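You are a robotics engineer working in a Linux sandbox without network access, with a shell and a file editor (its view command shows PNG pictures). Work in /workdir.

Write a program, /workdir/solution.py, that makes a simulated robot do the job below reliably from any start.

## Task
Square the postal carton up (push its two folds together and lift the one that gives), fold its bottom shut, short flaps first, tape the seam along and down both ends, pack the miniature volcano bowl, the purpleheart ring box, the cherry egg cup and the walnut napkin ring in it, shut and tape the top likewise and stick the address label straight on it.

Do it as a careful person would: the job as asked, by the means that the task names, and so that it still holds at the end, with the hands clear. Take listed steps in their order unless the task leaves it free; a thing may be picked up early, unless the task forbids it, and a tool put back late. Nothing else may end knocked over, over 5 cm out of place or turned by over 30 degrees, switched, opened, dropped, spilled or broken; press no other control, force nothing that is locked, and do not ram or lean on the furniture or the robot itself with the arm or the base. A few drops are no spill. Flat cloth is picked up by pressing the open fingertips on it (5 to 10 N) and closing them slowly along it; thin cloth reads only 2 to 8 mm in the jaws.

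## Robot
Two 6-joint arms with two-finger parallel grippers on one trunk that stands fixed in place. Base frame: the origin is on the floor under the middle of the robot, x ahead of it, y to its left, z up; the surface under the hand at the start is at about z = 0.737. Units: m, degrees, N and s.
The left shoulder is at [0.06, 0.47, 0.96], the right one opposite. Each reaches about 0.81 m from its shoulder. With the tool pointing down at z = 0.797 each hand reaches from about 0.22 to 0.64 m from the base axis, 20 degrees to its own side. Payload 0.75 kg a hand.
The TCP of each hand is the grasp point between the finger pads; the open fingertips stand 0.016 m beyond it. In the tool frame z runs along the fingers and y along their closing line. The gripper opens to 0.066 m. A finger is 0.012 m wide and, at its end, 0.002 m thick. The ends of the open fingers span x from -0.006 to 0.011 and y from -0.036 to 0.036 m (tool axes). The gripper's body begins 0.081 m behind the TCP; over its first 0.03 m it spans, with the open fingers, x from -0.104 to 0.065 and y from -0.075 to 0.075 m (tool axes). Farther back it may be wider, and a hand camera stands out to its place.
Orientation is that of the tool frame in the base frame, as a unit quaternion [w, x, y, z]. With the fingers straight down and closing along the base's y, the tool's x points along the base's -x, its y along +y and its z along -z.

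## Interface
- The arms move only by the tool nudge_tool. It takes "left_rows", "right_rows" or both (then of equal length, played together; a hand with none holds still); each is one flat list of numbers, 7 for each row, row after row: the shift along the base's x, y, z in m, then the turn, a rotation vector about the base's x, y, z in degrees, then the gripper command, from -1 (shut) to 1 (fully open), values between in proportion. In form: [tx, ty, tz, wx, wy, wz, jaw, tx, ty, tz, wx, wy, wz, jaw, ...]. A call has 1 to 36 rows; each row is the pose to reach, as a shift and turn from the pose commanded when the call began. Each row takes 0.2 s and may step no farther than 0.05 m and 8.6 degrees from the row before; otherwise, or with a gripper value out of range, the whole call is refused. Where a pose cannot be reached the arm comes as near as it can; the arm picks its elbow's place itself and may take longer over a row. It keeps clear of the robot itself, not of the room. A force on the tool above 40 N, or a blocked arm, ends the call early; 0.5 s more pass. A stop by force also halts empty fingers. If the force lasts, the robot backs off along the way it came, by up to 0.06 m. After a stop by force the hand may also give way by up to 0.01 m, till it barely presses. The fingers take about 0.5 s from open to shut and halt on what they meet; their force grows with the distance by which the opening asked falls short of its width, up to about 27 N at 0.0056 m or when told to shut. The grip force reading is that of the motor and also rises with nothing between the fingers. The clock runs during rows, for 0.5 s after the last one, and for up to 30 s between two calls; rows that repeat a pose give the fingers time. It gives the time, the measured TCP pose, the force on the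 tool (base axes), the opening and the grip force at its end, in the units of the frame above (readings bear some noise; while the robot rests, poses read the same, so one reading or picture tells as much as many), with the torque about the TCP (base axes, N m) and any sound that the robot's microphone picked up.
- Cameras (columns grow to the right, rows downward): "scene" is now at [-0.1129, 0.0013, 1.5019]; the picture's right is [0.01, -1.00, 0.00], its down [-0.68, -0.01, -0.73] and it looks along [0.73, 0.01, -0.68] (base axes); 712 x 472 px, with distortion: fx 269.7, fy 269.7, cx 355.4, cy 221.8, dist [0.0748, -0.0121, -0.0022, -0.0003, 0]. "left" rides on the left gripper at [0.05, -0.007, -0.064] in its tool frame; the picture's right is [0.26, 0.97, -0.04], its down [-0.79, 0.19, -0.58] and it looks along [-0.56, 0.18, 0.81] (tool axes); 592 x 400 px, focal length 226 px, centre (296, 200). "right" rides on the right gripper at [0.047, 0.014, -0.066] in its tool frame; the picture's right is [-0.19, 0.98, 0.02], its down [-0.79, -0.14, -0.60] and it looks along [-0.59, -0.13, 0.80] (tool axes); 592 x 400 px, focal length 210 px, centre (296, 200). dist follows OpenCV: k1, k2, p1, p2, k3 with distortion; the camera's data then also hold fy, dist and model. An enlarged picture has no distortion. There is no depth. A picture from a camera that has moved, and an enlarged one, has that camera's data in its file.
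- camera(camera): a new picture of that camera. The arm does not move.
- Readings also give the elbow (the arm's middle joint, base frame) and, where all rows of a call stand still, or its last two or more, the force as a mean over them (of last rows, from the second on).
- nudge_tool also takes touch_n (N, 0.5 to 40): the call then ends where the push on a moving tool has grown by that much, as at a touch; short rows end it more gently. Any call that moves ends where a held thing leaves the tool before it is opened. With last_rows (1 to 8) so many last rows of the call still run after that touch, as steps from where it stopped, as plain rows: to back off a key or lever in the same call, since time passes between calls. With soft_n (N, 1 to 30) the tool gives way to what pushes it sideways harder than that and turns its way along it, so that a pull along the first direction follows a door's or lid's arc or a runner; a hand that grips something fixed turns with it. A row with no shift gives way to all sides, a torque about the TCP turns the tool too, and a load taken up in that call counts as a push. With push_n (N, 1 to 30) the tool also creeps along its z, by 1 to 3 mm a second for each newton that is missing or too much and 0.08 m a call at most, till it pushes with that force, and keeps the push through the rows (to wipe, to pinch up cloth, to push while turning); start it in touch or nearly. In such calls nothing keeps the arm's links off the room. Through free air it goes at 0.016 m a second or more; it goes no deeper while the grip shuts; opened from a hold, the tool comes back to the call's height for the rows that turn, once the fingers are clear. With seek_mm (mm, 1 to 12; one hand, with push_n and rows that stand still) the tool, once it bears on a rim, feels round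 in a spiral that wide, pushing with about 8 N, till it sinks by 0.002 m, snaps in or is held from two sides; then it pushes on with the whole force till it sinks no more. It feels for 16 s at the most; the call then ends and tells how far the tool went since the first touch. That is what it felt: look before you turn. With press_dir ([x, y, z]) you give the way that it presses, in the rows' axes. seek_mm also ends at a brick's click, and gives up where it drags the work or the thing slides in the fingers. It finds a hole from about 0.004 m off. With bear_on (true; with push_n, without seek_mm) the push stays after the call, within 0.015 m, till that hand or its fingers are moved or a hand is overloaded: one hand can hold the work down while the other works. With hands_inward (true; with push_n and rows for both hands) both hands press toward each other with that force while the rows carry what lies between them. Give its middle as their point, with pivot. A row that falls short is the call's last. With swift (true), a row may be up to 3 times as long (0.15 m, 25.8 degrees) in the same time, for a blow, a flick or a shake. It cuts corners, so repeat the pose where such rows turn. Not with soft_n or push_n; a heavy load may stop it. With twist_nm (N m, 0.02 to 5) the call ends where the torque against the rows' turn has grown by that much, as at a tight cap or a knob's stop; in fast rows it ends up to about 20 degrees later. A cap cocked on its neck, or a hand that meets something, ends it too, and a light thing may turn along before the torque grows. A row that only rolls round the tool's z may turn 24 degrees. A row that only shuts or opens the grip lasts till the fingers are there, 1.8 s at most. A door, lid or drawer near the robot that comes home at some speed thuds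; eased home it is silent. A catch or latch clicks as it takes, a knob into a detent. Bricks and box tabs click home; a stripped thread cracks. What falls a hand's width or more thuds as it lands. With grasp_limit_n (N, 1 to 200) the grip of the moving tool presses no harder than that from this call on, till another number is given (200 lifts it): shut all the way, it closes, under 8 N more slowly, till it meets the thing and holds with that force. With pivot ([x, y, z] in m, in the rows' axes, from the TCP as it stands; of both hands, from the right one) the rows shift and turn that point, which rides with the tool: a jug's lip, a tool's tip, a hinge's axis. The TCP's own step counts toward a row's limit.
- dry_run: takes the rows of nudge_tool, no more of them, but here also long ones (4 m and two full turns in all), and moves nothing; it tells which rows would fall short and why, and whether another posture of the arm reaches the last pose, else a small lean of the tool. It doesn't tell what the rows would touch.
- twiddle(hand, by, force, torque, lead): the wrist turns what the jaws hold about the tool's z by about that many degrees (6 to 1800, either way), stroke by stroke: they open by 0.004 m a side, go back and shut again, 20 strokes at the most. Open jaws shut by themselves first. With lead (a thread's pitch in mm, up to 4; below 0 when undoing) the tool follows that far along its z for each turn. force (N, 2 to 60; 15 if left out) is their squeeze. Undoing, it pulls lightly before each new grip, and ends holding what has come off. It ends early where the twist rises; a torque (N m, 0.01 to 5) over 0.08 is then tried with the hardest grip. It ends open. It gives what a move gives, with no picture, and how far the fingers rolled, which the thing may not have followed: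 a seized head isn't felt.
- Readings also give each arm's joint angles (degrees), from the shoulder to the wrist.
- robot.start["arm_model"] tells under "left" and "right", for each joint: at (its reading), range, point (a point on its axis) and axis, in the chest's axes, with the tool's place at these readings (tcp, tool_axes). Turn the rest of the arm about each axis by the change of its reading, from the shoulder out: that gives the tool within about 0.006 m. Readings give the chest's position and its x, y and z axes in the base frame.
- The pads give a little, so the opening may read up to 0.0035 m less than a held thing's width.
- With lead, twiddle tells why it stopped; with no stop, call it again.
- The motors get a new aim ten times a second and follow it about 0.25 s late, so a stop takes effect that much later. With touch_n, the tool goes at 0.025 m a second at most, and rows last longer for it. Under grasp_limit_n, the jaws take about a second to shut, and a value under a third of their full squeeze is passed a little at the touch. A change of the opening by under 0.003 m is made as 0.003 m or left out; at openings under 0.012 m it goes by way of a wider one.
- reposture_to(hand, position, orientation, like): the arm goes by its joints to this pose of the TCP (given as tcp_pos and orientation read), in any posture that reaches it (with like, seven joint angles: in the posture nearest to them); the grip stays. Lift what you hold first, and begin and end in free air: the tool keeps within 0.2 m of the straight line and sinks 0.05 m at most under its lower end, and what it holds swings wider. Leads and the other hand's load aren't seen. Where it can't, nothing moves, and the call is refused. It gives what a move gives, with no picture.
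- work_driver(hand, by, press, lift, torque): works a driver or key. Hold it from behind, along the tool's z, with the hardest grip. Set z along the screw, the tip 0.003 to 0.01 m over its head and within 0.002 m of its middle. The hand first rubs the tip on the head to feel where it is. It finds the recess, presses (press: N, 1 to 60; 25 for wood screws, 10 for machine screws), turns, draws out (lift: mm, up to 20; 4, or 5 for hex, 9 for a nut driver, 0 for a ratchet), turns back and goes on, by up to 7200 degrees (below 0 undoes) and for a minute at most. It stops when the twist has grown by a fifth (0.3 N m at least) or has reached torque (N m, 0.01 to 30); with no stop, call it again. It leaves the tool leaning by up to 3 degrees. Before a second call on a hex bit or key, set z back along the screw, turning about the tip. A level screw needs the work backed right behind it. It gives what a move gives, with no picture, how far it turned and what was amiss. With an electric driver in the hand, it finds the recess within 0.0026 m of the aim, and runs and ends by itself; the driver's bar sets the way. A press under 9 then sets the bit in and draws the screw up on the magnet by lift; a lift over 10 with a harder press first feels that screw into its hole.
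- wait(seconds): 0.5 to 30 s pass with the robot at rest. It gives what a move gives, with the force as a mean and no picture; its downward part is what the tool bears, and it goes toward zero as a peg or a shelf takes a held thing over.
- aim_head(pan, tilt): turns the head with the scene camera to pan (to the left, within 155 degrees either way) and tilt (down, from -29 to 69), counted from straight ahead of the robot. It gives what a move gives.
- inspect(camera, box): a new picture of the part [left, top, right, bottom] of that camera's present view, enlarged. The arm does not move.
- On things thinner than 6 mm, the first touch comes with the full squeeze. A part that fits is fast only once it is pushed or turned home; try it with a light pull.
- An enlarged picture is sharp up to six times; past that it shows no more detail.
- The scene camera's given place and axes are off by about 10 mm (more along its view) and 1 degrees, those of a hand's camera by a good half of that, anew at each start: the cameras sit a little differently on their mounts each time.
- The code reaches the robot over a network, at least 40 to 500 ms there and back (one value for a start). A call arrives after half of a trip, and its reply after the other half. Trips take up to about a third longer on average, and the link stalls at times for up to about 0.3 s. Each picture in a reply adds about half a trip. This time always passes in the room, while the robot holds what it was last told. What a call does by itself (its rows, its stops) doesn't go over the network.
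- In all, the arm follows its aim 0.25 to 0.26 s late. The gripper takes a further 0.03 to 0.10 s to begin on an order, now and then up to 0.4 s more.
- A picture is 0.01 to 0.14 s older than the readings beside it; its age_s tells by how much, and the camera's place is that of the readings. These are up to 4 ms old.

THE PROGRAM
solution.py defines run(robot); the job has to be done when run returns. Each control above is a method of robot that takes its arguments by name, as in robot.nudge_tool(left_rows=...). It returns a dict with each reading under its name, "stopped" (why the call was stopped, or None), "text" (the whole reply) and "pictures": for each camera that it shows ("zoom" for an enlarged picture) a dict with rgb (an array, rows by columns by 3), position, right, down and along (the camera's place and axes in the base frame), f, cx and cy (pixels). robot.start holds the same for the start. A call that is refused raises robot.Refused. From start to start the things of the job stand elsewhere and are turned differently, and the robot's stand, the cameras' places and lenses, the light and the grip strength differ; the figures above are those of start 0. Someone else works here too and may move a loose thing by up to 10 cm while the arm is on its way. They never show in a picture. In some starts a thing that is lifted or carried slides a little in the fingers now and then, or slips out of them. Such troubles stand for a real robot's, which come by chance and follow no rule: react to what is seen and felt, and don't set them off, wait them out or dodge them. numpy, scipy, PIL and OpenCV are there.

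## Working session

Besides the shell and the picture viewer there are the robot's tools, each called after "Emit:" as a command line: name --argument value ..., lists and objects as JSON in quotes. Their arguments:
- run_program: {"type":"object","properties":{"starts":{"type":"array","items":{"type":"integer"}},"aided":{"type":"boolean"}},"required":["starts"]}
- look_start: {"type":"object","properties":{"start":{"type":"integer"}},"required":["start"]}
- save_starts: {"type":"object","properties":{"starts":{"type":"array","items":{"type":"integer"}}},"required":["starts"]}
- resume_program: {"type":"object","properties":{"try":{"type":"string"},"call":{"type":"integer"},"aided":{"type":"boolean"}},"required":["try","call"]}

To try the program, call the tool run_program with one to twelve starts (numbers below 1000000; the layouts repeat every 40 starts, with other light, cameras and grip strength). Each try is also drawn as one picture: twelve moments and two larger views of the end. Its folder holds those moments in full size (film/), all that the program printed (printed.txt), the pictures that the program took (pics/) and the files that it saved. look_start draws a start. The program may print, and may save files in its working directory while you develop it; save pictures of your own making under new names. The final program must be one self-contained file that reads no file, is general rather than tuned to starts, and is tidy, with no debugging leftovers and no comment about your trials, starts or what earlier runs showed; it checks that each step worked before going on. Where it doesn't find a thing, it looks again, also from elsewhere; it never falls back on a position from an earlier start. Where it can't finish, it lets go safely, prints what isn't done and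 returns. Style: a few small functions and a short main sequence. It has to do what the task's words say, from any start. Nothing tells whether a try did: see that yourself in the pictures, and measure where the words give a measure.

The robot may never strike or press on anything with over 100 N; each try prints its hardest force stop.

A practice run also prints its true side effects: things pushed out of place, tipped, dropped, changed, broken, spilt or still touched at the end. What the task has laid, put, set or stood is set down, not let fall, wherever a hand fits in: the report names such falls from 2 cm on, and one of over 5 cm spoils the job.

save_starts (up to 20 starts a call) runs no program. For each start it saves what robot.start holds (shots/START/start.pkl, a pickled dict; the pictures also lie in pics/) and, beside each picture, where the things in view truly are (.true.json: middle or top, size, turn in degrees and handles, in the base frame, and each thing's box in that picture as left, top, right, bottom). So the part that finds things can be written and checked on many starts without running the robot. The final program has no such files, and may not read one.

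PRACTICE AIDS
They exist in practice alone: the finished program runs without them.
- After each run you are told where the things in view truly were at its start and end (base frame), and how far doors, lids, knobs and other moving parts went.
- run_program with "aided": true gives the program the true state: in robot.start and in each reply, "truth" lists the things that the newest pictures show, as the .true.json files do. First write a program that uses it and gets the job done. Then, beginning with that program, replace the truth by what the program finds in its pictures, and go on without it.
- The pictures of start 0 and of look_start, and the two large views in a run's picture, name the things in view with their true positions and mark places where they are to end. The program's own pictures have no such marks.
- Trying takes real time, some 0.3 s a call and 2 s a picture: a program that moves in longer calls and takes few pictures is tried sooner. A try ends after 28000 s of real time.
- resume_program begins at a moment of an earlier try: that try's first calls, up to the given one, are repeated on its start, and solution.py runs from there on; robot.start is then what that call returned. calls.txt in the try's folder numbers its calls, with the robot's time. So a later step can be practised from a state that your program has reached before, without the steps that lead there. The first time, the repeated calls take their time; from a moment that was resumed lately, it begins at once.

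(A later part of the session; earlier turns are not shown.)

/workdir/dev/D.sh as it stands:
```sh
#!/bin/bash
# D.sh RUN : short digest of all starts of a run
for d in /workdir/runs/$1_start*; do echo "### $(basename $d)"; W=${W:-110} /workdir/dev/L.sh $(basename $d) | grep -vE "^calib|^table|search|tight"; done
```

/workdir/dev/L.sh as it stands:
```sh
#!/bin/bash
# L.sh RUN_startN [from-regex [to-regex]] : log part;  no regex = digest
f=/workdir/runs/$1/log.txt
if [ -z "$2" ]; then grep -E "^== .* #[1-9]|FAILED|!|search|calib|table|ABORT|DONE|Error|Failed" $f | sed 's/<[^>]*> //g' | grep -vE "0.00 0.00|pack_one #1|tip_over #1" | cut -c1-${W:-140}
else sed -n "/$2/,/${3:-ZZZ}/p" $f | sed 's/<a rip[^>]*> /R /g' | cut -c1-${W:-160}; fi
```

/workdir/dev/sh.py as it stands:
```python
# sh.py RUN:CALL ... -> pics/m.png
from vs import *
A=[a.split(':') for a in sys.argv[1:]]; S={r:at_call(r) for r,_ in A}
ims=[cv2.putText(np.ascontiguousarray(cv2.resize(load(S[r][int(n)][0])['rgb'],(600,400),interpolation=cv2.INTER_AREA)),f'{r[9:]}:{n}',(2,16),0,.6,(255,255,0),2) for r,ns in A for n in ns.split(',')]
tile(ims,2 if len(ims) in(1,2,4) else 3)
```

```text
truly, at the start (base frame, m): postal carton middle [0.396, -0.035, 0.734], turned -74.0 degrees; miniature volcano bowl middle [0.499, 0.179, 0.743], turned -91.0 degrees; postal carton inside top [0.353, -0.048, 0.81], turned -74.0 degrees; purpleheart ring box middle [0.402, 0.139, 0.753], turned 153.0 degrees; cherry egg cup middle [0.471, 0.268, 0.753], turned 171.0 degrees; walnut napkin ring middle [0.358, 0.233, 0.748], turned 145.0 degrees; address label middle [0.616, 0.198, 0.807], turned -100.0 degrees; postal carton left bottom flap middle [0.306, -0.03, 0.74], turned to 0.0 degrees (shut 90.0, open 0.0);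 postal carton front bottom flap middle [0.311, -0.06, 0.734], turned to 0.0 degrees (shut 90.0, open 0.0); red hex key middle [0.52, 0.393, 0.789], turned -74.0 degrees; postal carton left wall middle [0.388, -0.006, 0.74], turned to 2.0 degrees (shut 90.0, open 0.0); jaw screw middle [0.38, 0.352, 0.766], turned -164.0 degrees; jaw screw middle [0.336, 0.339, 0.766], turned -164.0 degrees; postal carton back bottom flap middle [0.354, -0.204, 0.743], turned to 0.0 degrees (shut 90.0, open 0.0); jaw screw middle [0.424, 0.365, 0.766], turned -164.0 degrees; postal carton back wall middle [0.439, -0.179, 0.743], turned to 178.0 degrees (shut 90.0, open 0.0)
truly, at the end (base frame, m): postal carton middle [0.427, -0.025, 0.784], turned -18.0 degrees; miniature volcano bowl middle [0.365, -0.057, 0.75], turned -68.0 degrees; purpleheart ring box middle [0.429, -0.071, 0.759], turned 169.0 degrees; cherry egg cup middle [0.382, -0.123, 0.758], turned -33.0 degrees; walnut napkin ring middle [0.44, -0.148, 0.756], turned 8.0 degrees; address label middle [0.41, -0.069, 0.837], turned -107.0 degrees; jaw screw middle [0.336, 0.339, 0.766], turned -164.0 degrees; jaw screw middle [0.38, 0.352, 0.766], turned -164.0 degrees; jaw screw middle [0.424, 0.365, 0.766], turned -164.0 degrees; red hex key middle [0.52, 0.393, 0.789], turned -74.0 degrees; jaw screw middle [0.468, 0.378, 0.766], turned -164.0 degrees; screw rack middle [0.424, 0.365, 0.75], turned -74.0 degrees; dovetail jaw middle [0.428, 0.547, 0.745], turned -27.0 degrees; red tape gun middle [0.454, -0.352, 0.761], turned 5.0 degrees; dovetail jaw middle [0.492, 0.629, 0.745], turned 90.0 degrees; dovetail jaw middle [0.33, 0.723, 0.745], turned 30.0 degrees
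truly, parts that move: postal carton left bottom flap turns from 90 (shut) to 0 (open) degrees: 0 at the start, 0 to 156.4 on the way, 89.7 at the end; postal carton front bottom flap turns from 90 (shut) to 0 (open) degrees: 0 at the start, -1.5 to 90.5 on the way, 90 at the end; postal carton left wall turns from 90 (shut) to 0 (open) degrees: 2 at the start, 2 to 135 on the way, 89.3 at the end; postal carton back bottom flap turns from 90 (shut) to 0 (open) degrees: 0 at the start, -11.2 to 90.5 on the way, 90 at the end; postal carton back wall turns from 90 (shut) to 0 (open) degrees: 178 at the start, 45 to 178 on the way, 90.7 at the end; postal carton left top flap turns from 90 (shut) to 0 (open) degrees: 0 at the start, 0 to 151 on the way, 90 at the end; postal carton front top flap turns from 90 (shut) to 0 (open) degrees: 0 at the start, -31.8 to 90.3 on the way, 90.3 at the end; postal carton back top flap turns from 90 (shut) to 0 (open) degrees: 0 at the start, -44.9 to 90.3 on the way, 90.1 at the end

start 246: the program ran to its end; ended at 1619 s after 877 calls; force stops 0; side effects: none; picture: runs/116_start246/film.png
truly, at the start (base frame, m): postal carton middle [0.479, -0.125, 0.744], turned -95.0 degrees; miniature volcano bowl middle [0.376, 0.147, 0.752], turned 165.0 degrees; postal carton inside top [0.434, -0.122, 0.821], turned -95.0 degrees; purpleheart ring box middle [0.394, 0.03, 0.762], turned 65.0 degrees; cherry egg cup middle [0.481, 0.003, 0.761], turned -99.0 degrees; walnut napkin ring middle [0.478, 0.109, 0.759], turned -178.0 degrees; address label middle [0.615, 0.064, 0.817], turned -95.0 degrees; jaw screw middle [0.467, 0.268, 0.776], turned -174.0 degrees; postal carton back bottom flap middle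 [0.378, -0.268, 0.753], turned to 0.0 degrees (shut 90.0, open 0.0); jaw screw middle [0.512, 0.273, 0.776], turned -174.0 degrees; postal carton back wall middle [0.467, -0.275, 0.753], turned to 178.0 degrees (shut 90.0, open 0.0); postal carton front bottom flap middle [0.39, -0.118, 0.744], turned to 0.0 degrees (shut 90.0, open 0.0); postal carton left bottom flap middle [0.397, -0.088, 0.75], turned to 0.0 degrees (shut 90.0, open 0.0); jaw screw middle [0.558, 0.277, 0.776], turned -174.0 degrees; screw rack middle [0.558, 0.277, 0.761], turned -84.0 degrees; postal carton left wall middle [0.481, -0.095, 0.75], turned to 2.0 degrees (shut 90.0, open 0.0)
truly, at the end (base frame, m): postal carton middle [0.422, -0.049, 0.794], turned -20.0 degrees; miniature volcano bowl middle [0.467, 0.053, 0.752], turned -115.0 degrees; postal carton inside top [0.396, -0.122, 0.75], turned -20.0 degrees; purpleheart ring box middle [0.426, -0.093, 0.768], turned 50.0 degrees; cherry egg cup middle [0.34, 0.108, 0.765], turned -105.0 degrees; walnut napkin ring middle [0.478, 0.109, 0.759], turned -178.0 degrees; address label middle [0.615, 0.064, 0.817], turned -95.0 degrees; dovetail jaw middle [0.401, 0.435, 0.756], turned -32.0 degrees; dovetail jaw middle [0.44, 0.519, 0.756], turned 114.0 degrees; postal carton back top flap middle [0.37, -0.211, 0.88], turned to -24.3 degrees (shut 90.0, open 0.0); red tape gun middle [0.484, -0.477, 0.771], turned 35.0 degrees; postal carton right top flap middle [0.498, -0.158, 0.879], turned to 1.3 degrees (shut 90.0, open 0.0)
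truly, parts that move: postal carton back bottom flap turns from 90 (shut) to 0 (open) degrees: 0 at the start, -6.7 to 90.5 on the way, 90.1 at the end; postal carton back wall turns from 90 (shut) to 0 (open) degrees: 178 at the start, 45 to 178 on the way, 92.2 at the end; postal carton front bottom flap turns from 90 (shut) to 0 (open) degrees: 0 at the start, -1.4 to 90.4 on the way, 90 at the end; postal carton left bottom flap turns from 90 (shut) to 0 (open) degrees: 0 at the start, 0 to 150.8 on the way, 89.8 at the end; postal carton left wall turns from 90 (shut) to 0 (open) degrees: 2 at the start, 2 to 135 on the way, 87.8 at the end; postal carton right bottom flap turns from 90 (shut) to 0 (open) degrees: -0 at the start, -0 to 150.6 on the way, 89.8 at the end; postal carton left top flap turns from 90 (shut) to 0 (open) degrees: 0 at the start, 0 to 0 on the way, -0 at the end; postal carton front top flap turns from 90 (shut) to 0 (open) degrees: 0 at the start, -35.2 to 7.5 on the way, -17.7 at the end

start 249: the program ran to its end; ended at 1503 s after 720 calls; force stops 0; side effects: none; picture: runs/116_start249/film.png
truly, at the start (base frame, m): postal carton middle [0.43, -0.087, 0.744], turned -97.0 degrees; miniature volcano bowl middle [0.298, 0.219, 0.753], turned 89.0 degrees; postal carton inside top [0.386, -0.082, 0.821], turned -97.0 degrees; purpleheart ring box middle [0.454, 0.182, 0.765], turned -179.0 degrees; cherry egg cup middle [0.286, 0.027, 0.762], turned -4.0 degrees; walnut napkin ring middle [0.372, 0.061, 0.758], turned 10.0 degrees; address label middle [0.554, 0.099, 0.818], turned -90.0 degrees; postal carton back bottom flap middle [0.323, -0.225, 0.753], turned to 0.0 degrees (shut 90.0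, open 0.0); postal carton front bottom flap middle [0.342, -0.076, 0.744], turned to 0.0 degrees (shut 90.0, open 0.0); postal carton left bottom flap middle [0.349, -0.047, 0.751], turned to 0.0 degrees (shut 90.0, open 0.0); postal carton back wall middle [0.411, -0.236, 0.753], turned to 178.0 degrees (shut 90.0, open 0.0); postal carton left wall middle [0.434, -0.058, 0.751], turned to 2.0 degrees (shut 90.0, open 0.0); jaw screw middle [0.381, 0.335, 0.777], turned 165.0 degrees; jaw screw middle [0.426, 0.323, 0.777], turned 165.0 degrees; red hex key middle [0.566, 0.284, 0.8], turned -106.0 degrees; jaw screw middle [0.47, 0.311, 0.777], turned 165.0 degrees
truly, at the end (base frame, m): postal carton middle [0.419, -0.017, 0.795], turned -17.0 degrees; miniature volcano bowl middle [0.36, -0.049, 0.76], turned 111.0 degrees; postal carton inside top [0.397, -0.091, 0.75], turned -17.0 degrees; purpleheart ring box middle [0.422, -0.061, 0.77], turned 164.0 degrees; cherry egg cup middle [0.38, -0.111, 0.766], turned 131.0 degrees; walnut napkin ring middle [0.436, -0.143, 0.765], turned -128.0 degrees; address label middle [0.41, -0.063, 0.847], turned -106.0 degrees; jaw screw middle [0.381, 0.335, 0.777], turned 165.0 degrees; dovetail jaw middle [0.299, 0.532, 0.756], turned 57.0 degrees; jaw screw middle [0.426, 0.323, 0.777], turned 165.0 degrees; jaw screw middle [0.47, 0.311, 0.777], turned 165.0 degrees; dovetail jaw middle [0.333, 0.63, 0.756], turned 74.0 degrees; screw rack middle [0.47, 0.311, 0.761], turned -105.0 degrees; red tape gun middle [0.467, -0.419, 0.772], turned 14.0 degrees; dovetail jaw middle [0.44, 0.642, 0.756], turned 106.0 degrees; red hex key middle [0.566, 0.284, 0.8], turned -106.0 degrees
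truly, parts that move: postal carton back bottom flap turns from 90 (shut) to 0 (open) degrees: 0 at the start, -9.4 to 90.6 on the way, 90 at the end; postal carton front bottom flap turns from 90 (shut) to 0 (open) degrees: 0 at the start, -1.4 to 90.6 on the way, 90 at the end; postal carton left bottom flap turns from 90 (shut) to 0 (open) degrees: 0 at the start, 0 to 154.7 on the way, 89.7 at the end; postal carton back wall turns from 90 (shut) to 0 (open) degrees: 178 at the start, 45 to 178 on the way, 91.4 at the end; postal carton left wall turns from 90 (shut) to 0 (open) degrees: 2 at the start, 2 to 135 on the way, 88.6 at the end; postal carton left top flap turns from 90 (shut) to 0 (open) degrees: 0 at the start, 0 to 153 on the way, 90.1 at the end; postal carton front top flap turns from 90 (shut) to 0 (open) degrees: 0 at the start, -44.6 to 90.3 on the way, 90.3 at the end; postal carton back top flap turns from 90 (shut) to 0 (open) degrees: 0 at the start, -47.5 to 90.3 on the way, 90.1 at the end

start 250: the program ran to its end; ended at 1337 s after 702 calls; force stops 0; side effects: none; picture: runs/116_start250/film.png
truly, at the start (base frame, m): postal carton middle [0.42, -0.167, 0.749], turned -79.0 degrees; miniature volcano bowl middle [0.344, 0.145, 0.757], turned -107.0 degrees; postal carton inside top [0.376, -0.176, 0.825], turned -79.0 degrees; purpleheart ring box middle [0.396, 0.031, 0.768], turned -119.0 degrees; cherry egg cup middle [0.475, 0.034, 0.768], turned 121.0 degrees; walnut napkin ring middle [0.454, 0.161, 0.763], turned 3.0 degrees; address label middle [0.601, 0.083, 0.822], turned -102.0 degrees; postal carton left bottom flap middle [0.331, -0.154, 0.755], turned to 0.0 degrees (shut 90.0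, open 0.0); postal carton front bottom flap middle [0.333, -0.184, 0.749], turned to 0.0 degrees (shut 90.0, open 0.0); postal carton left wall middle [0.414, -0.138, 0.755], turned to 2.0 degrees (shut 90.0, open 0.0); postal carton back bottom flap middle [0.361, -0.331, 0.758], turned to 0.0 degrees (shut 90.0, open 0.0); postal carton back wall middle [0.449, -0.314, 0.758], turned to 178.0 degrees (shut 90.0, open 0.0); postal carton left top flap middle [0.498, -0.122, 0.755], turned to 0.0 degrees (shut 90.0, open 0.0); postal carton front top flap middle [0.507, -0.15, 0.749], turned to 0.0 degrees (shut 90.0, open 0.0); postal carton back top flap middle [0.536, -0.297, 0.758], turned to 0.0 degrees (shut 90.0, open 0.0); jaw screw middle [0.432, 0.285, 0.781], turned 159.0 degrees
truly, at the end (base frame, m): postal carton middle [0.423, -0.02, 0.799], turned -17.0 degrees; miniature volcano bowl middle [0.364, -0.046, 0.764], turned -54.0 degrees; postal carton inside top [0.401, -0.093, 0.755], turned -17.0 degrees; purpleheart ring box middle [0.421, -0.065, 0.771], turned -128.0 degrees; cherry egg cup middle [0.384, -0.115, 0.772], turned -82.0 degrees; walnut napkin ring middle [0.44, -0.144, 0.77], turned -113.0 degrees; address label middle [0.411, -0.065, 0.852], turned -107.0 degrees; dovetail jaw middle [0.397, 0.446, 0.76], turned -4.0 degrees; dovetail jaw middle [0.429, 0.55, 0.76], turned 42.0 degrees; jaw screw middle [0.432, 0.285, 0.781], turned 159.0 degrees; dovetail jaw middle [0.502, 0.558, 0.76], turned 148.0 degrees; red tape gun middle [0.52, -0.498, 0.776], turned 8.0 degrees; screw rack middle [0.518, 0.252, 0.765], turned -111.0 degrees; postal carton back top flap middle [0.392, -0.131, 0.85], turned to 90.2 degrees (shut 90.0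, open 0.0); postal carton back wall middle [0.381, -0.167, 0.799], turned to 91.3 degrees (shut 90.0, open 0.0); red hex key middle [0.611, 0.215, 0.804], turned -111.0 degrees
truly, parts that move: postal carton left bottom flap turns from 90 (shut) to 0 (open) degrees: 0 at the start, 0 to 155.7 on the way, 89.7 at the end; postal carton front bottom flap turns from 90 (shut) to 0 (open) degrees: 0 at the start, 0 to 90.5 on the way, 90 at the end; postal carton left wall turns from 90 (shut) to 0 (open) degrees: 2 at the start, 2 to 135 on the way, 88.7 at the end; postal carton back bottom flap turns from 90 (shut) to 0 (open) degrees: 0 at the start, -9.6 to 90.5 on the way, 90 at the end; postal carton back wall turns from 90 (shut) to 0 (open) degrees: 178 at the start, 45 to 178 on the way, 91.3 at the end; postal carton left top flap turns from 90 (shut) to 0 (open) degrees: 0 at the start, 0 to 152.4 on the way, 90 at the end; postal carton front top flap turns from 90 (shut) to 0 (open) degrees: 0 at the start, -39.4 to 90.3 on the way, 90.3 at the end; postal carton back top flap turns from 90 (shut) to 0 (open) degrees: 0 at the start, -47.3 to 90.3 on the way, 90.2 at the end

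start 251: the program ran to its end; ended at 1386 s after 732 calls; force stops 0; side effects: none; picture: runs/116_start251/film.png
truly, at the start (base frame, m): miniature volcano bowl middle [0.407, 0.194, 0.75], turned -32.0 degrees; postal carton inside top [0.457, -0.085, 0.818], turned -111.0 degrees; purpleheart ring box middle [0.321, -0.002, 0.759], turned 169.0 degrees; cherry egg cup middle [0.407, 0.093, 0.759], turned -57.0 degrees; walnut napkin ring middle [0.47, 0.09, 0.755], turned -8.0 degrees; address label middle [0.586, 0.148, 0.815], turned -89.0 degrees; jaw screw middle [0.384, 0.27, 0.774], turned -166.0 degrees; postal carton back bottom flap middle [0.363, -0.21, 0.751], turned to 0.0 degrees (shut 90.0, open 0.0); jaw screw middle [0.429, 0.281, 0.774], turned -166.0 degrees; postal carton front bottom flap middle [0.416, -0.07, 0.742], turned to 0.0 degrees (shut 90.0, open 0.0); postal carton left bottom flap middle [0.43, -0.043, 0.748], turned to 0.0 degrees (shut 90.0, open 0.0); postal carton back wall middle [0.446, -0.241, 0.751], turned to 178.0 degrees (shut 90.0, open 0.0); jaw screw middle [0.473, 0.292, 0.774], turned -166.0 degrees; postal carton left wall middle [0.509, -0.073, 0.748], turned to 2.0 degrees (shut 90.0, open 0.0); screw rack middle [0.473, 0.292, 0.758], turned -76.0 degrees; jaw screw middle [0.518, 0.303, 0.774], turned -166.0 degrees
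truly, at the end (base frame, m): postal carton middle [0.435, -0.022, 0.792], turned -20.0 degrees; miniature volcano bowl middle [0.378, -0.05, 0.757], turned -85.0 degrees; postal carton inside top [0.409, -0.094, 0.748], turned -20.0 degrees; purpleheart ring box middle [0.435, -0.069, 0.765], turned 89.0 degrees; cherry egg cup middle [0.389, -0.116, 0.765], turned 79.0 degrees; walnut napkin ring middle [0.444, -0.142, 0.762], turned -158.0 degrees; address label middle [0.42, -0.069, 0.845], turned -109.0 degrees; dovetail jaw middle [0.336, 0.55, 0.753], turned -9.0 degrees; jaw screw middle [0.384, 0.27, 0.774], turned -166.0 degrees; dovetail jaw middle [0.328, 0.625, 0.753], turned 121.0 degrees; dovetail jaw middle [0.403, 0.631, 0.753], turned 147.0 degrees; red hex key middle [0.571, 0.315, 0.797], turned -76.0 degrees; screw rack middle [0.473, 0.292, 0.758], turned -76.0 degrees; red tape gun middle [0.551, -0.414, 0.769], turned -7.0 degrees; postal carton back top flap middle [0.4, -0.132, 0.843], turned to 90.2 degrees (shut 90.0, open 0.0); postal carton back wall middle [0.387, -0.168, 0.792], turned to 91.6 degrees (shut 90.0, open 0.0)
truly, parts that move: postal carton back bottom flap turns from 90 (shut) to 0 (open) degrees: 0 at the start, -9.3 to 90.5 on the way, 90 at the end; postal carton front bottom flap turns from 90 (shut) to 0 (open) degrees: 0 at the start, -0.8 to 90.5 on the way, 90 at the end; postal carton left bottom flap turns from 90 (shut) to 0 (open) degrees: 0 at the start, 0 to 153.1 on the way, 89.7 at the end; postal carton back wall turns from 90 (shut) to 0 (open) degrees: 178 at the start, 45 to 178 on the way, 91.6 at the end; postal carton left wall turns from 90 (shut) to 0 (open) degrees: 2 at the start, 2 to 99.7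 on the way, 88.4 at the end; postal carton left top flap turns from 90 (shut) to 0 (open) degrees: 0 at the start, 0 to 152.1 on the way, 90 at the end; postal carton front top flap turns from 90 (shut) to 0 (open) degrees: 0 at the start, -31.7 to 90.3 on the way, 90.3 at the end; postal carton back top flap turns from 90 (shut) to 0 (open) degrees: 0 at the start, -44.8 to 90.3 on the way, 90.2 at the end

start 253: the program ran to its end; ended at 1656 s after 865 calls; force stops 1, the hardest at 40 N; side effects: none; picture: runs/116_start253/film.png
truly, at the start (base frame, m): postal carton middle [0.37, -0.13, 0.74], turned -94.0 degrees; miniature volcano bowl middle [0.264, 0.101, 0.748], turned -169.0 degrees; postal carton inside top [0.325, -0.127, 0.816], turned -94.0 degrees; purpleheart ring box middle [0.643, -0.097, 0.757], turned 65.0 degrees; cherry egg cup middle [0.391, 0.122, 0.759], turned 98.0 degrees; walnut napkin ring middle [0.344, 0.066, 0.754], turned 83.0 degrees; address label middle [0.522, 0.084, 0.813], turned -81.0 degrees; jaw screw middle [0.366, 0.217, 0.772], turned -169.0 degrees; jaw screw middle [0.411, 0.225, 0.772], turned -169.0 degrees; postal carton back wall middle [0.36, -0.279, 0.749], turned to 178.0 degrees (shut 90.0, open 0.0); jaw screw middle [0.457, 0.234, 0.772], turned -169.0 degrees; postal carton left wall middle [0.372, -0.099, 0.746], turned to 2.0 degrees (shut 90.0, open 0.0); postal carton back bottom flap middle [0.271, -0.273, 0.749], turned to 0.0 degrees (shut 90.0, open 0.0); label feeder middle [0.548, 0.087, 0.775], turned -81.0 degrees; postal carton back top flap middle [0.449, -0.285, 0.749], turned to 0.0 degrees (shut 90.0, open 0.0); screw rack middle [0.457, 0.234, 0.756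], turned -79.0 degrees
truly, at the end (base frame, m): postal carton middle [0.436, -0.059, 0.79], turned -22.0 degrees; miniature volcano bowl middle [0.377, -0.072, 0.755], turned -87.0 degrees; postal carton inside top [0.407, -0.13, 0.746], turned -22.0 degrees; cherry egg cup middle [0.409, -0.119, 0.762], turned -102.0 degrees; walnut napkin ring middle [0.505, -0.112, 0.762], turned -10.0 degrees; address label middle [0.421, -0.105, 0.843], turned -111.0 degrees; dovetail jaw middle [0.274, 0.473, 0.751], turned 9.0 degrees; dovetail jaw middle [0.302, 0.6, 0.751], turned 52.0 degrees; dovetail jaw middle [0.457, 0.549, 0.751], turned 81.0 degrees; jaw screw middle [0.366, 0.217, 0.772], turned -169.0 degrees; jaw screw middle [0.411, 0.225, 0.772], turned -169.0 degrees; jaw screw middle [0.457, 0.234, 0.772], turned -169.0 degrees; red tape gun middle [0.488, -0.476, 0.767], turned -41.0 degrees; red hex key middle [0.555, 0.252, 0.795], turned -79.0 degrees; screw rack middle [0.457, 0.234, 0.756], turned -79.0 degrees; postal carton back top flap middle [0.396, -0.167, 0.841], turned to 90.2 degrees (shut 90.0, open 0.0)
truly, parts that move: postal carton back wall turns from 90 (shut) to 0 (open) degrees: 178 at the start, 45 to 178 on the way, 91.4 at the end; postal carton left wall turns from 90 (shut) to 0 (open) degrees: 2 at the start, 2 to 135 on the way, 88.6 at the end; postal carton back bottom flap turns from 90 (shut) to 0 (open) degrees: 0 at the start, -10.6 to 90.5 on the way, 90 at the end; postal carton back top flap turns from 90 (shut) to 0 (open) degrees: 0 at the start, -42.3 to 90.3 on the way, 90.2 at the end; postal carton left bottom flap turns from 90 (shut) to 0 (open) degrees: 0 at the start, 0 to 153.9 on the way, 89.7 at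 the end; postal carton left top flap turns from 90 (shut) to 0 (open) degrees: 0 at the start, -1.6 to 150.5 on the way, 90 at the end; postal carton front top flap turns from 90 (shut) to 0 (open) degrees: 0 at the start, -34.3 to 90.3 on the way, 90.3 at the end; postal carton front bottom flap turns from 90 (shut) to 0 (open) degrees: 0 at the start, 0 to 90.5 on the way, 90 at the end

start 254: the program ran to its end; ended at 1370 s after 717 calls; force stops 0; side effects: none; picture: runs/116_start254/film.png
truly, at the start (base frame, m): postal carton middle [0.423, -0.08, 0.736], turned -85.0 degrees; miniature volcano bowl middle [0.333, 0.197, 0.744], turned -9.0 degrees; postal carton inside top [0.378, -0.083, 0.813], turned -85.0 degrees; purpleheart ring box middle [0.289, 0.101, 0.754], turned 87.0 degrees; cherry egg cup middle [0.36, 0.09, 0.755], turned -6.0 degrees; walnut napkin ring middle [0.437, 0.191, 0.75], turned -70.0 degrees; address label middle [0.605, 0.155, 0.809], turned -87.0 degrees; red hex key middle [0.534, 0.286, 0.791], turned -107.0 degrees; jaw screw middle [0.438, 0.315, 0.768], turned 163.0 degrees; jaw screw middle [0.482, 0.302, 0.768], turned 163.0 degrees; jaw screw middle [0.394, 0.329, 0.768], turned 163.0 degrees; jaw screw middle [0.35, 0.343, 0.768], turned 163.0 degrees; screw rack middle [0.438, 0.315, 0.753], turned -107.0 degrees; postal carton left bottom flap middle [0.336, -0.057, 0.742], turned to 0.0 degrees (shut 90.0, open 0.0); postal carton front bottom flap middle [0.334, -0.087, 0.736], turned to 0.0 degrees (shut 90.0, open 0.0); postal carton back bottom flap middle [0.347, -0.236, 0.745], turned to 0.0 degrees (shut 90.0, open 0.0)
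truly, at the end (base frame, m): postal carton middle [0.425, -0.021, 0.787], turned -16.0 degrees; miniature volcano bowl middle [0.367, -0.052, 0.751], turned 121.0 degrees; cherry egg cup middle [0.384, -0.117, 0.76], turned 134.0 degrees; walnut napkin ring middle [0.444, -0.144, 0.757], turned 149.0 degrees; address label middle [0.416, -0.067, 0.839], turned -106.0 degrees; jaw screw middle [0.35, 0.343, 0.768], turned 163.0 degrees; dovetail jaw middle [0.36, 0.461, 0.748], turned -6.0 degrees; jaw screw middle [0.394, 0.329, 0.768], turned 163.0 degrees; jaw screw middle [0.438, 0.315, 0.768], turned 163.0 degrees; dovetail jaw middle [0.435, 0.557, 0.748], turned 142.0 degrees; dovetail jaw middle [0.377, 0.606, 0.748], turned 66.0 degrees; screw rack middle [0.438, 0.315, 0.753], turned -107.0 degrees; red hex key middle [0.534, 0.286, 0.791], turned -107.0 degrees; jaw screw middle [0.482, 0.302, 0.768], turned 163.0 degrees; red tape gun middle [0.524, -0.439, 0.763], turned 18.0 degrees; dovetail jaw middle [0.558, 0.608, 0.748], turned 30.0 degrees
truly, parts that move: postal carton left bottom flap turns from 90 (shut) to 0 (open) degrees: 0 at the start, 0 to 155.3 on the way, 89.7 at the end; postal carton front bottom flap turns from 90 (shut) to 0 (open) degrees: 0 at the start, -0.9 to 90.5 on the way, 90 at the end; postal carton back bottom flap turns from 90 (shut) to 0 (open) degrees: 0 at the start, -9.3 to 90.5 on the way, 90 at the end; postal carton left wall turns from 90 (shut) to 0 (open) degrees: 2 at the start, 2 to 135 on the way, 88.4 at the end; postal carton left top flap turns from 90 (shut) to 0 (open) degrees: 0 at the start, 0 to 150.9 on the way, 90 at the end; postal carton front top flap turns from 90 (shut) to 0 (open) degrees: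 0 at the start, -34.3 to 90.3 on the way, 90.3 at the end; postal carton back wall turns from 90 (shut) to 0 (open) degrees: 178 at the start, 45 to 178 on the way, 91.6 at the end; postal carton back top flap turns from 90 (shut) to 0 (open) degrees: 0 at the start, -44.5 to 90.3 on the way, 90.2 at the end

start 255: the program ran to its end; ended at 1603 s after 870 calls; force stops 0; side effects: none; picture: runs/116_start255/film.png
truly, at the start (base frame, m): postal carton middle [0.386, -0.164, 0.743], turned 5.0 degrees; miniature volcano bowl middle [0.399, 0.034, 0.752], turned 169.0 degrees; postal carton inside top [0.39, -0.208, 0.82], turned 5.0 degrees; purpleheart ring box middle [0.372, 0.152, 0.762], turned 170.0 degrees; cherry egg cup middle [0.311, 0.004, 0.762], turned 22.0 degrees; walnut napkin ring middle [0.308, 0.147, 0.757], turned 29.0 degrees; address label middle [0.5, 0.074, 0.817], turned -90.0 degrees; postal carton left wall middle [0.356, -0.166, 0.75], turned to 2.0 degrees (shut 90.0, open 0.0); postal carton left top flap middle [0.35, -0.081, 0.75], turned to 0.0 degrees (shut 90.0, open 0.0); postal carton left bottom flap middle [0.363, -0.251, 0.75], turned to 0.0 degrees (shut 90.0, open 0.0); postal carton front top flap middle [0.379, -0.075, 0.743], turned to 0.0 degrees (shut 90.0, open 0.0); postal carton front bottom flap middle [0.393, -0.252, 0.743], turned to 0.0 degrees (shut 90.0, open 0.0); postal carton back wall middle [0.536, -0.152, 0.752], turned to 178.0 degrees (shut 90.0, open 0.0); red hex key middle [0.516, 0.214, 0.798], turned -117.0 degrees; jaw screw middle [0.385, 0.279, 0.775], turned 153.0 degrees; jaw screw middle [0.344, 0.299, 0.775], turned 153.0 degrees
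truly, at the end (base frame, m): postal carton middle [0.439, -0.027, 0.794], turned -16.0 degrees; miniature volcano bowl middle [0.379, -0.057, 0.759], turned 100.0 degrees; postal carton inside top [0.418, -0.101, 0.749], turned -16.0 degrees; purpleheart ring box middle [0.444, -0.071, 0.767], turned 137.0 degrees; cherry egg cup middle [0.402, -0.124, 0.765], turned 179.0 degrees; walnut napkin ring middle [0.459, -0.156, 0.764], turned -121.0 degrees; address label middle [0.427, -0.078, 0.846], turned -105.0 degrees; jaw screw middle [0.344, 0.299, 0.775], turned 153.0 degrees; dovetail jaw middle [0.385, 0.523, 0.755], turned -42.0 degrees; jaw screw middle [0.385, 0.279, 0.775], turned 153.0 degrees; dovetail jaw middle [0.384, 0.654, 0.755], turned 84.0 degrees; screw rack middle [0.426, 0.258, 0.76], turned -117.0 degrees; red tape gun middle [0.446, -0.383, 0.77], turned -24.0 degrees; red hex key middle [0.516, 0.214, 0.798], turned -117.0 degrees; dovetail jaw middle [0.533, 0.602, 0.755], turned 72.0 degrees; postal carton back top flap middle [0.41, -0.139, 0.844], turned to 90.2 degrees (shut 90.0, open 0.0)
truly, parts that move: postal carton left wall turns from 90 (shut) to 0 (open) degrees: 2 at the start, 2 to 135 on the way, 88.6 at the end; postal carton left top flap turns from 90 (shut) to 0 (open) degrees: 0 at the start, -0.3 to 153.9 on the way, 90.8 at the end; postal carton left bottom flap turns from 90 (shut) to 0 (open) degrees: 0 at the start, 0 to 154.4 on the way, 89.7 at the end; postal carton front top flap turns from 90 (shut) to 0 (open) degrees: 0 at the start, -34.5 to 90.4 on the way, 90.3 at the end; postal carton front bottom flap turns from 90 (shut) to 0 (open) degrees: 0 at the start, -0.2 to 90.4 on the way, 90 at the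 end; postal carton back wall turns from 90 (shut) to 0 (open) degrees: 178 at the start, 45 to 178 on the way, 91.4 at the end; postal carton back top flap turns from 90 (shut) to 0 (open) degrees: 0 at the start, -45.6 to 90.4 on the way, 90.2 at the end; postal carton back bottom flap turns from 90 (shut) to 0 (open) degrees: 0 at the start, -9.1 to 90.4 on the way, 90 at the end

start 272: the program ran to its end; ended at 1495 s after 782 calls; force stops 0; side effects: none; picture: runs/116_start272/film.png
truly, at the start (base frame, m): postal carton middle [0.387, -0.12, 0.736], turned -85.0 degrees; miniature volcano bowl middle [0.354, 0.169, 0.744], turned 24.0 degrees; postal carton inside top [0.343, -0.124, 0.813], turned -85.0 degrees; purpleheart ring box middle [0.426, 0.078, 0.755], turned -48.0 degrees; cherry egg cup middle [0.573, -0.07, 0.753], turned 69.0 degrees; walnut napkin ring middle [0.308, 0.082, 0.751], turned -1.0 degrees; address label middle [0.549, 0.115, 0.809], turned -99.0 degrees; postal carton back bottom flap middle [0.312, -0.277, 0.745], turned to 0.0 degrees (shut 90.0, open 0.0); postal carton back wall middle [0.401, -0.269, 0.745], turned to 178.0 degrees (shut 90.0, open 0.0); postal carton front bottom flap middle [0.299, -0.128, 0.736], turned to 0.0 degrees (shut 90.0, open 0.0); postal carton back top flap middle [0.489, -0.261, 0.745], turned to 0.0 degrees (shut 90.0, open 0.0); postal carton left bottom flap middle [0.3, -0.098, 0.743], turned to 0.0 degrees (shut 90.0, open 0.0); postal carton left wall middle [0.385, -0.09, 0.743], turned to 2.0 degrees (shut 90.0, open 0.0); postal carton front top flap middle [0.476, -0.112, 0.736], turned to 0.0 degrees (shut 90.0, open 0.0); postal carton left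 top flap middle [0.469, -0.082, 0.743], turned to 0.0 degrees (shut 90.0, open 0.0); red tape gun middle [0.452, -0.437, 0.763], turned -30.0 degrees
truly, at the end (base frame, m): postal carton middle [0.423, -0.047, 0.787], turned -19.0 degrees; miniature volcano bowl middle [0.365, -0.079, 0.752], turned 107.0 degrees; postal carton inside top [0.398, -0.119, 0.742], turned -19.0 degrees; purpleheart ring box middle [0.424, -0.094, 0.761], turned -82.0 degrees; cherry egg cup middle [0.379, -0.143, 0.756], turned -165.0 degrees; walnut napkin ring middle [0.434, -0.177, 0.758], turned -155.0 degrees; address label middle [0.411, -0.09, 0.839], turned -106.0 degrees; dovetail jaw middle [0.28, 0.531, 0.748], turned 25.0 degrees; jaw screw middle [0.343, 0.271, 0.768], turned -177.0 degrees; dovetail jaw middle [0.404, 0.546, 0.748], turned 51.0 degrees; dovetail jaw middle [0.308, 0.607, 0.748], turned 47.0 degrees; red hex key middle [0.534, 0.282, 0.791], turned -87.0 degrees; red tape gun middle [0.442, -0.442, 0.763], turned -35.0 degrees; screw rack middle [0.435, 0.276, 0.753], turned -87.0 degrees; dovetail jaw middle [0.491, 0.632, 0.748], turned 90.0 degrees; postal carton back top flap middle [0.388, -0.157, 0.837], turned to 90.1 degrees (shut 90.0, open 0.0)
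truly, parts that move: postal carton back bottom flap turns from 90 (shut) to 0 (open) degrees: 0 at the start, -10.5 to 90.4 on the way, 90 at the end; postal carton back wall turns from 90 (shut) to 0 (open) degrees: 178 at the start, 45 to 178 on the way, 91.2 at the end; postal carton front bottom flap turns from 90 (shut) to 0 (open) degrees: 0 at the start, -1.4 to 90.4 on the way, 90 at the end; postal carton back top flap turns from 90 (shut) to 0 (open) degrees: 0 at the start, -43.8 to 90.3 on the way, 90.1 at the end; postal carton left bottom flap turns from 90 (shut) to 0 (open) degrees: 0 at the start, 0 to 152.8 on the way, 89.7 at the end; postal carton left wall turns from 90 (shut) to 0 (open) degrees: 2 at the start, 2 to 98.4 on the way, 88.8 at the end; postal carton front top flap turns from 90 (shut) to 0 (open) degrees: 0 at the start, -39.3 to 90.3 on the way, 90.3 at the end; postal carton left top flap turns from 90 (shut) to 0 (open) degrees: 0 at the start, 0 to 151.2 on the way, 90 at the end
```

```bash
cd /workdir; dev/D.sh 116 2>&1 | cut -c1-190 | head -90
```

```text
### 116_start241
DONE
### 116_start243
DONE
### 116_start245
DONE
### 116_start246
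== 4 tape #1 call 386 t 793 cpu 90
== 4 tape #2 call 492 t 987 cpu 107
  646 0.65 e 0 4 5 box -5 -4 1 TRUE 122 0 -36   647 FAILED the tape gun or the box gave way @1535: 423 -55 869
  ! 760 stopped in row 3 (left hand): the held thing left the tool
  778 FAILED the egg cup was not found @929: 422 -49 794 yaw -20 tilt 90 a 88 tb-24
  795 FAILED the egg cup was not found @920: 422 -49 794 yaw -20 tilt 90 a 88 tb-24
== 8 pack_one #2 call 803 t 1512 cpu 161
  812 FAILED the egg cup was not found @920: 422 -49 794 yaw -20 tilt 90 a 88 tb-24
== 8 pack_one #3 call 820 t 1536 cpu 164
  829 FAILED the egg cup was not found @920: 422 -49 794 yaw -20 tilt 90 a 88 tb-24
== 8 pack_one #4 call 837 t 1559 cpu 167
  846 FAILED the egg cup was not found @920: 422 -49 794 yaw -20 tilt 90 a 88 tb-24
== 8 pack_one #5 call 854 t 1583 cpu 170
  863 FAILED the egg cup was not found @920: 422 -49 794 yaw -20 tilt 90 a 88 tb-24
ABORT Traceback (most recent call last):
    raise Failed(reason)
<run_path>.Failed: the egg cup was not found
### 116_start249
DONE
### 116_start250
  138 FAILED the ring box was moved @1093: 420 -167 749 yaw -79 tilt 0 a 2 
== 0 square_up #1 call 146 t 246 cpu 39
DONE
### 116_start251
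DONE
### 116_start253
  ! 202 stopped in row 17 (right hand): the force on the tool passed its limit at 40 N (the readings are from 
  205 FAILED a move was cut short @1096: 387 -89 741 yaw -88 tilt 1 a 2  | l 0 0 0 F -0 -0 0 g 20 | r 0 0 0 F 
== 0 square_up #1 call 213 t 378 cpu 44
  573 FAILED the volcano bowl was moved @925: 432 -53 790 yaw -18 tilt 90 a -1 tb-22
== 9 pack_one #2 call 581 t 1104 cpu 130
== 9 pack_one #3 call 604 t 1142 cpu 135
  !! resync left 5 -7 21
  !! centre box -6 -97 -13 -30
  !! centre box 22 32 -19 0
DONE
### 116_start254
  371 FAILED the ring box was moved @925: 425 -48 786 yaw -20 tilt 90 a -1 tb-23
== 7 pack_one #2 call 400 t 758 cpu 97
DONE
### 116_start255
  ! 249 left hand out of reach, approached as far as the arm can: row 9 (row 9: the arm would meet the robot's
  252 FAILED a move was cut short @1098: 337 -64 748 yaw -70 tilt 1 a 57  | l -0 0 -0 F -2 3 3 g 66 | r 1 -4 0
== 0 square_up #1 call 260 t 466 cpu 66
  440 0.68 e 4 2 8 box 3 2 4 TRUE 138 -5 -31   441 FAILED the tape gun or the box gave way @1535: 434 -45 868 
DONE
### 116_start272
  ! 281 stopped in row 27 (right hand): the held thing left the tool
  !! centre box 11 41 -17 0
DONE
### 116_start37
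  192 FAILED the fingers slipped off the folds @1098: 392 -143 737 yaw -83 tilt 0 a 2  | l -17 -16 5 F -4 6 1 
== 0 square_up #1 call 200 t 324 cpu 51
DONE
```

```bash
cd /workdir && cat src/e_items.py; W=150 dev/L.sh 116_start246 "== 8 pack_one #0" "== 8 pack_one #1"; cd dev; OMP_NUM_THREADS=1 python3 sh.py 116_start246:750,753,764,768,769,770,771,774,777
```

```text
SLOTS = {BOWL: (-0.047, 0.032), CASE: (0.018, 0.034), CUP: (-0.01, -0.024), RING: (0.05, -0.034)}
PACKING_LEAN, PACKING_YAW, PADS = -24, 65, np.array([0.003, 0, -0.009])


def grips(item, lean, height=0.42):
    """Poses in which the middles of the open pads stand on either side of an item."""
    yaws = range(0, 360, 15) if item.half[0] < 0.002 else (-15, 0, 15, 165, 180, 195)
    point = item.centre + (item.top - item.centre[2] - 0.008) * height * Z
    hands = [turn(Z, bearing(item.along) + yaw) @ turn(Y, lean) @ DOWN for yaw in yaws]
    return [tip_at(point - R @ PADS * (1, 1, 0), R, OPEN) for R in hands]


def check_grip(arm, name, width):
    if arm.gap < width:
        raise Failed(f"the {name} is not in the hand")


def pick(g, arm, name, grip):
    arm.swing(above(grip))
    g.approach(name, **{arm.side: above(grip, 0.042)})
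    arm.move(grip, step=0.012)
    if arm.force[2] > 12:
        arm.move(above(grip))
        raise Failed(f"the fingers came down on the {name}")
    arm.move(grip._replace(jaw=SHUT), hold=3, grasp_limit_n=15)
    note(g, 'grip', name)  # dbg
    check_grip(arm, name, 0.025)
    arm.move(above(arm.goal), step=0.018)
    check_grip(arm, name, 0.025)


def put(arm, name, pose, height):
    """Set an item down, open the fingers just clear of it and go up."""
    arm.swing(above(pose, height)._replace(jaw=SHUT))
    arm.move(above(pose, 0.4 * height)._replace(jaw=SHUT), step=0.02, free=True)
    arm.move(pose._replace(jaw=SHUT), step=0.01)
    note(arm.rig, 'put', name)  # dbg
    check_grip(arm, name, 0.025)
    arm.move(pose._replace(jaw=min(OPEN, (arm.gap + 0.012) / 0.033 - 1)), hold=3, grasp_limit_n=200)
    arm.move(above(arm.goal, height), step=0.018)


def free_spots(g, thing, solids):
    """Spots on the table, each with a mark that is 0 if it looks bare but for a thing and has room around it, and less otherwise."""
    spots = np.array(list(product(np.arange(0.28, 0.52, 0.01), np.arange(-0.04, 0.35, 0.01), [g.table])))
    shot, disc = g.look(spots, 0.05), np.array([r * heading(a) for r in (0.012, 0.024) for a in range(0, 360, 15)])
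    shot.blank(thing.parts)
    spots = spots[spots[:, 0] > np.polyval(g.edge, spots[:, 1]) + 0.045]
    edges = sample(norm(cv2.GaussianBlur(shot.edges, (0, 0), 4), axis=-1), shot.pixel(spots[:, None] + disc)).max(1)
    room = np.min([distance(spots, solid._replace(top=9)) for solid in solids], 0)
    return zip(np.minimum(0, (room - 0.045) / 0.02) + np.minimum(0, 0.15 - edges) * 3, spots)


def shift_item(g, name, worth, better=lambda item: True):
    """Take an item to the better spot that is worth most, if there is one, turned as the right hand needs it for packing."""
    thing, solids = g.things[name], g.solids(name)
    item = thing.solid
    places = [(mark, item._replace(centre=spot, along=heading(PACKING_YAW))) for mark, spot in free_spots(g, thing, solids) if mark > -0.8]
    spots = sorted((mark + worth(there), *there.centre) for mark, there in places if better(there))[-12:]
    if not spots:
        log('  !! no better spot', name)  # dbg
        return

    def room(arm, pose):
        return min(ease(arm, [pose, above(pose)], solids), 0.7) - pose.R[2, 2] / 2

    def ways(arm, lean):
        first, grip = best_of((room(arm, grip) - higher, grip) for higher, more in product((0, 0.25), (-5, 0, 5))
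                              for grip in grips(item, lean + more, 0.42 + higher))
        for (mark, *spot), yaw in product(spots, range(-120, 121, 20)):
            place, askew = moved(grip, turn(Z, yaw), item.centre, np.array(spot)), abs(item.along @ heading(PACKING_YAW + 90 - yaw))
            yield first + room(arm, place) + mark - abs(yaw) / 1500 - 80 * item.half[0] * askew, (arm, grip, place, spot, yaw)
    arm, grip, place, spot, yaw = best_of(way for arm in g.arms for lean in range(-60, 46, 15) for way in ways(arm, lean))[1]
    log('  shift', name, arm.side, fmt(item.centre * 1000), '->', fmt(np.array(spot) * 1000), yaw, fmt([s[0] * 100 for s in spots]), 'ease', fmt([100 * ease(arm, [p, above(p)], solids) for p in (grip, place)]), f'{grip.R[2, 2]:.2f}')  # dbg
    if room(arm, grip) < -0.3:
        raise Failed(f"the {name} is out of reach")
    pick(g, arm, name, grip)
    put(arm, name, place, 0.08)
    g.things[name] = thing._replace(place=(*spot[:2], thing.place[2] + yaw, *thing.place[3:]))
    g.swing(*PARK)
    g.see(name)


def packing_grip(g, item, solids):
    """How easily the right hand takes an item, leaning as it must in the box, and its grip for that."""
    def mark(pose):
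        easy = min(ease(g.right, [pose, above(pose)], solids), 0.8)
        return easy - abs(g.right.angles(pose)[6]) / 1000 if easy > 0 else easy
    return best_of((mark(pose), pose) for pose in grips(item, PACKING_LEAN))


def box_walls(box):
    """The walls and the flaps of the upright box, as blocks."""
    sides = zip((box.left, box.seam, -box.left, -box.seam), box.flaps, 2 * ((SHORT, LONG), (LONG, SHORT)))
    points = [(box.lid + (span + BOARD) / 2 * out + r * slope(out, 90 + fold), out, length)
              for out, fold, (span, length) in sides for r in np.linspace(0, FLAP, 4)]
    return [Solid(point, out, (0, length / 2), BOARD / 2, point[2] + BOARD) for point, out, length in points]


def put_in(g, name, grip):
    """Lower an item to its own place on the floor of the box. The tall ones stand where the short flaps do not sweep."""
    box, walls = g.carton, box_walls(g.carton)
    spots = {other: [*box.centre[:2], g.table] + axes(box.seam) @ (*slot, 2 * BOARD + 0.002) for other, slot in SLOTS.items()}
    packed = [bounds(placed(rigid_shape(other), Pose(spots[other], LYING)), 0) for other in ITEMS if other not in g.things]

    def room(pose):
        return min(0.012, margin(g.right.angles(pose)) / 500, *(clearance(above(pose, z), walls) for z in (0, 0.03, 0.06, 0.1)))
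    place = max((moved(grip._replace(jaw=0.7), turn(Z, box.yaw + np.copysign(yaw, SLOTS[name][1])) @ turn(Y, PACKING_LEAN) @ DOWN @ grip.R.T,
                       g.things[name].solid.centre, spots[name]) for yaw in range(33, 148, 3)),
                key=lambda pose: room(pose) + 0.4 * min(0.004, clearance(pose, packed)))
    log('  in', name, round(1000 * room(place)), round(1000 * clearance(place, packed)), round(bearing(-place.R[:, 0]) - box.yaw))  # dbg
    pick(g, g.right, name, grip)
    try:
        put(g.right, name, place, 0.195)
    finally:
        if np.all(np.abs((g.right.tip - box.centre) @ axes(box.seam))[:2] < (LONG / 2, SHORT / 2)):
            del g.things[name]


def unpacked(g):
    return [name for name in ITEMS if name in g.things]


def pack_one(g):
    """Pack an item that the right hand can take; if there is none, bring one within its reach."""
    items = {name: g.see(name).solid for name in unpacked(g)}
    options = {name: packing_grip(g, item, g.solids(name)) for name, item in items.items()}
    name = max(items, key=lambda name: options[name][0])
    log('  pack', name, fmt([100 * o[0] for o in options.values()]))  # dbg
    if options[name][0] > 0.2 - 0.1 * g.attempt:
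        return put_in(g, name, options[name][1])
    name = max(items, key=lambda name: max(ease(g.left, [grip], g.solids(name)) for grip in grips(items[name], 0)) / 10
               - norm(items[name].centre[:2] - (0.3, 0.12)))
    solids = g.solids(name)
    shift_item(g, name, lambda item: packing_grip(g, item._replace(half=(0.003, 0)), solids)[0] - item.centre[0])
== 8 pack_one #0 call 749 t 1432 cpu 151
  750 egg cup 0.29 445 187 -25 | e -1 -1 yaw -86 TILT 83
  752 volcano bowl 0.42 464 55 62 | e -3 2 yaw -115
  pack volcano bowl -900 -900 -79
  shift egg cup left 445 187 744 -> 340 120 744 0 8 14 17 21 23 32 33 37 38 42 43 46 ease 100 100 -1.00
  756 egg cup 0.26 446 185 -24 | e -0 -3 yaw -86 TILT 83
  759 grip: 444 192 765 yaw -90 tilt 84 z -12 53 tip 445 188 14 | l -1 -2 -0 F -1 2 6 g 49
  ! 760 stopped in row 3 (left hand): the held thing left the tool
  766 put: 340 109 765 yaw -105 tilt 83 z -10 52 tip 344 125 17 | l 2 2 4 F 1 2 8 g 36
  search egg cup 0.21 0.33
  778 FAILED the egg cup was not found @929: 422 -49 794 yaw -20 tilt 90 a 88 tb-24
  786 carton 0.37 400 -120 -19 88 -18 1 -24 1 | e 1 3 yaw -20 tilt 90 a 88 tb-24
== 8 pack_one #1 call 786 t 1488 cpu 157Traceback (most recent call last):
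  File "/workdir/dev/sh.py", line 4, in <module>
    ims=[cv2.putText(np.ascontiguousarray(cv2.resize(load(S[r][int(n)][0])['rgb'],(600,400),interpolation=cv2.INTER_AREA)),f'{r[9:]}:{n}',(2,16),0,.6,(255,255,0),2) for r,ns in A for n in ns.split(',')]
                                                          ~~~~^^^^^^^^
KeyError: 764
```

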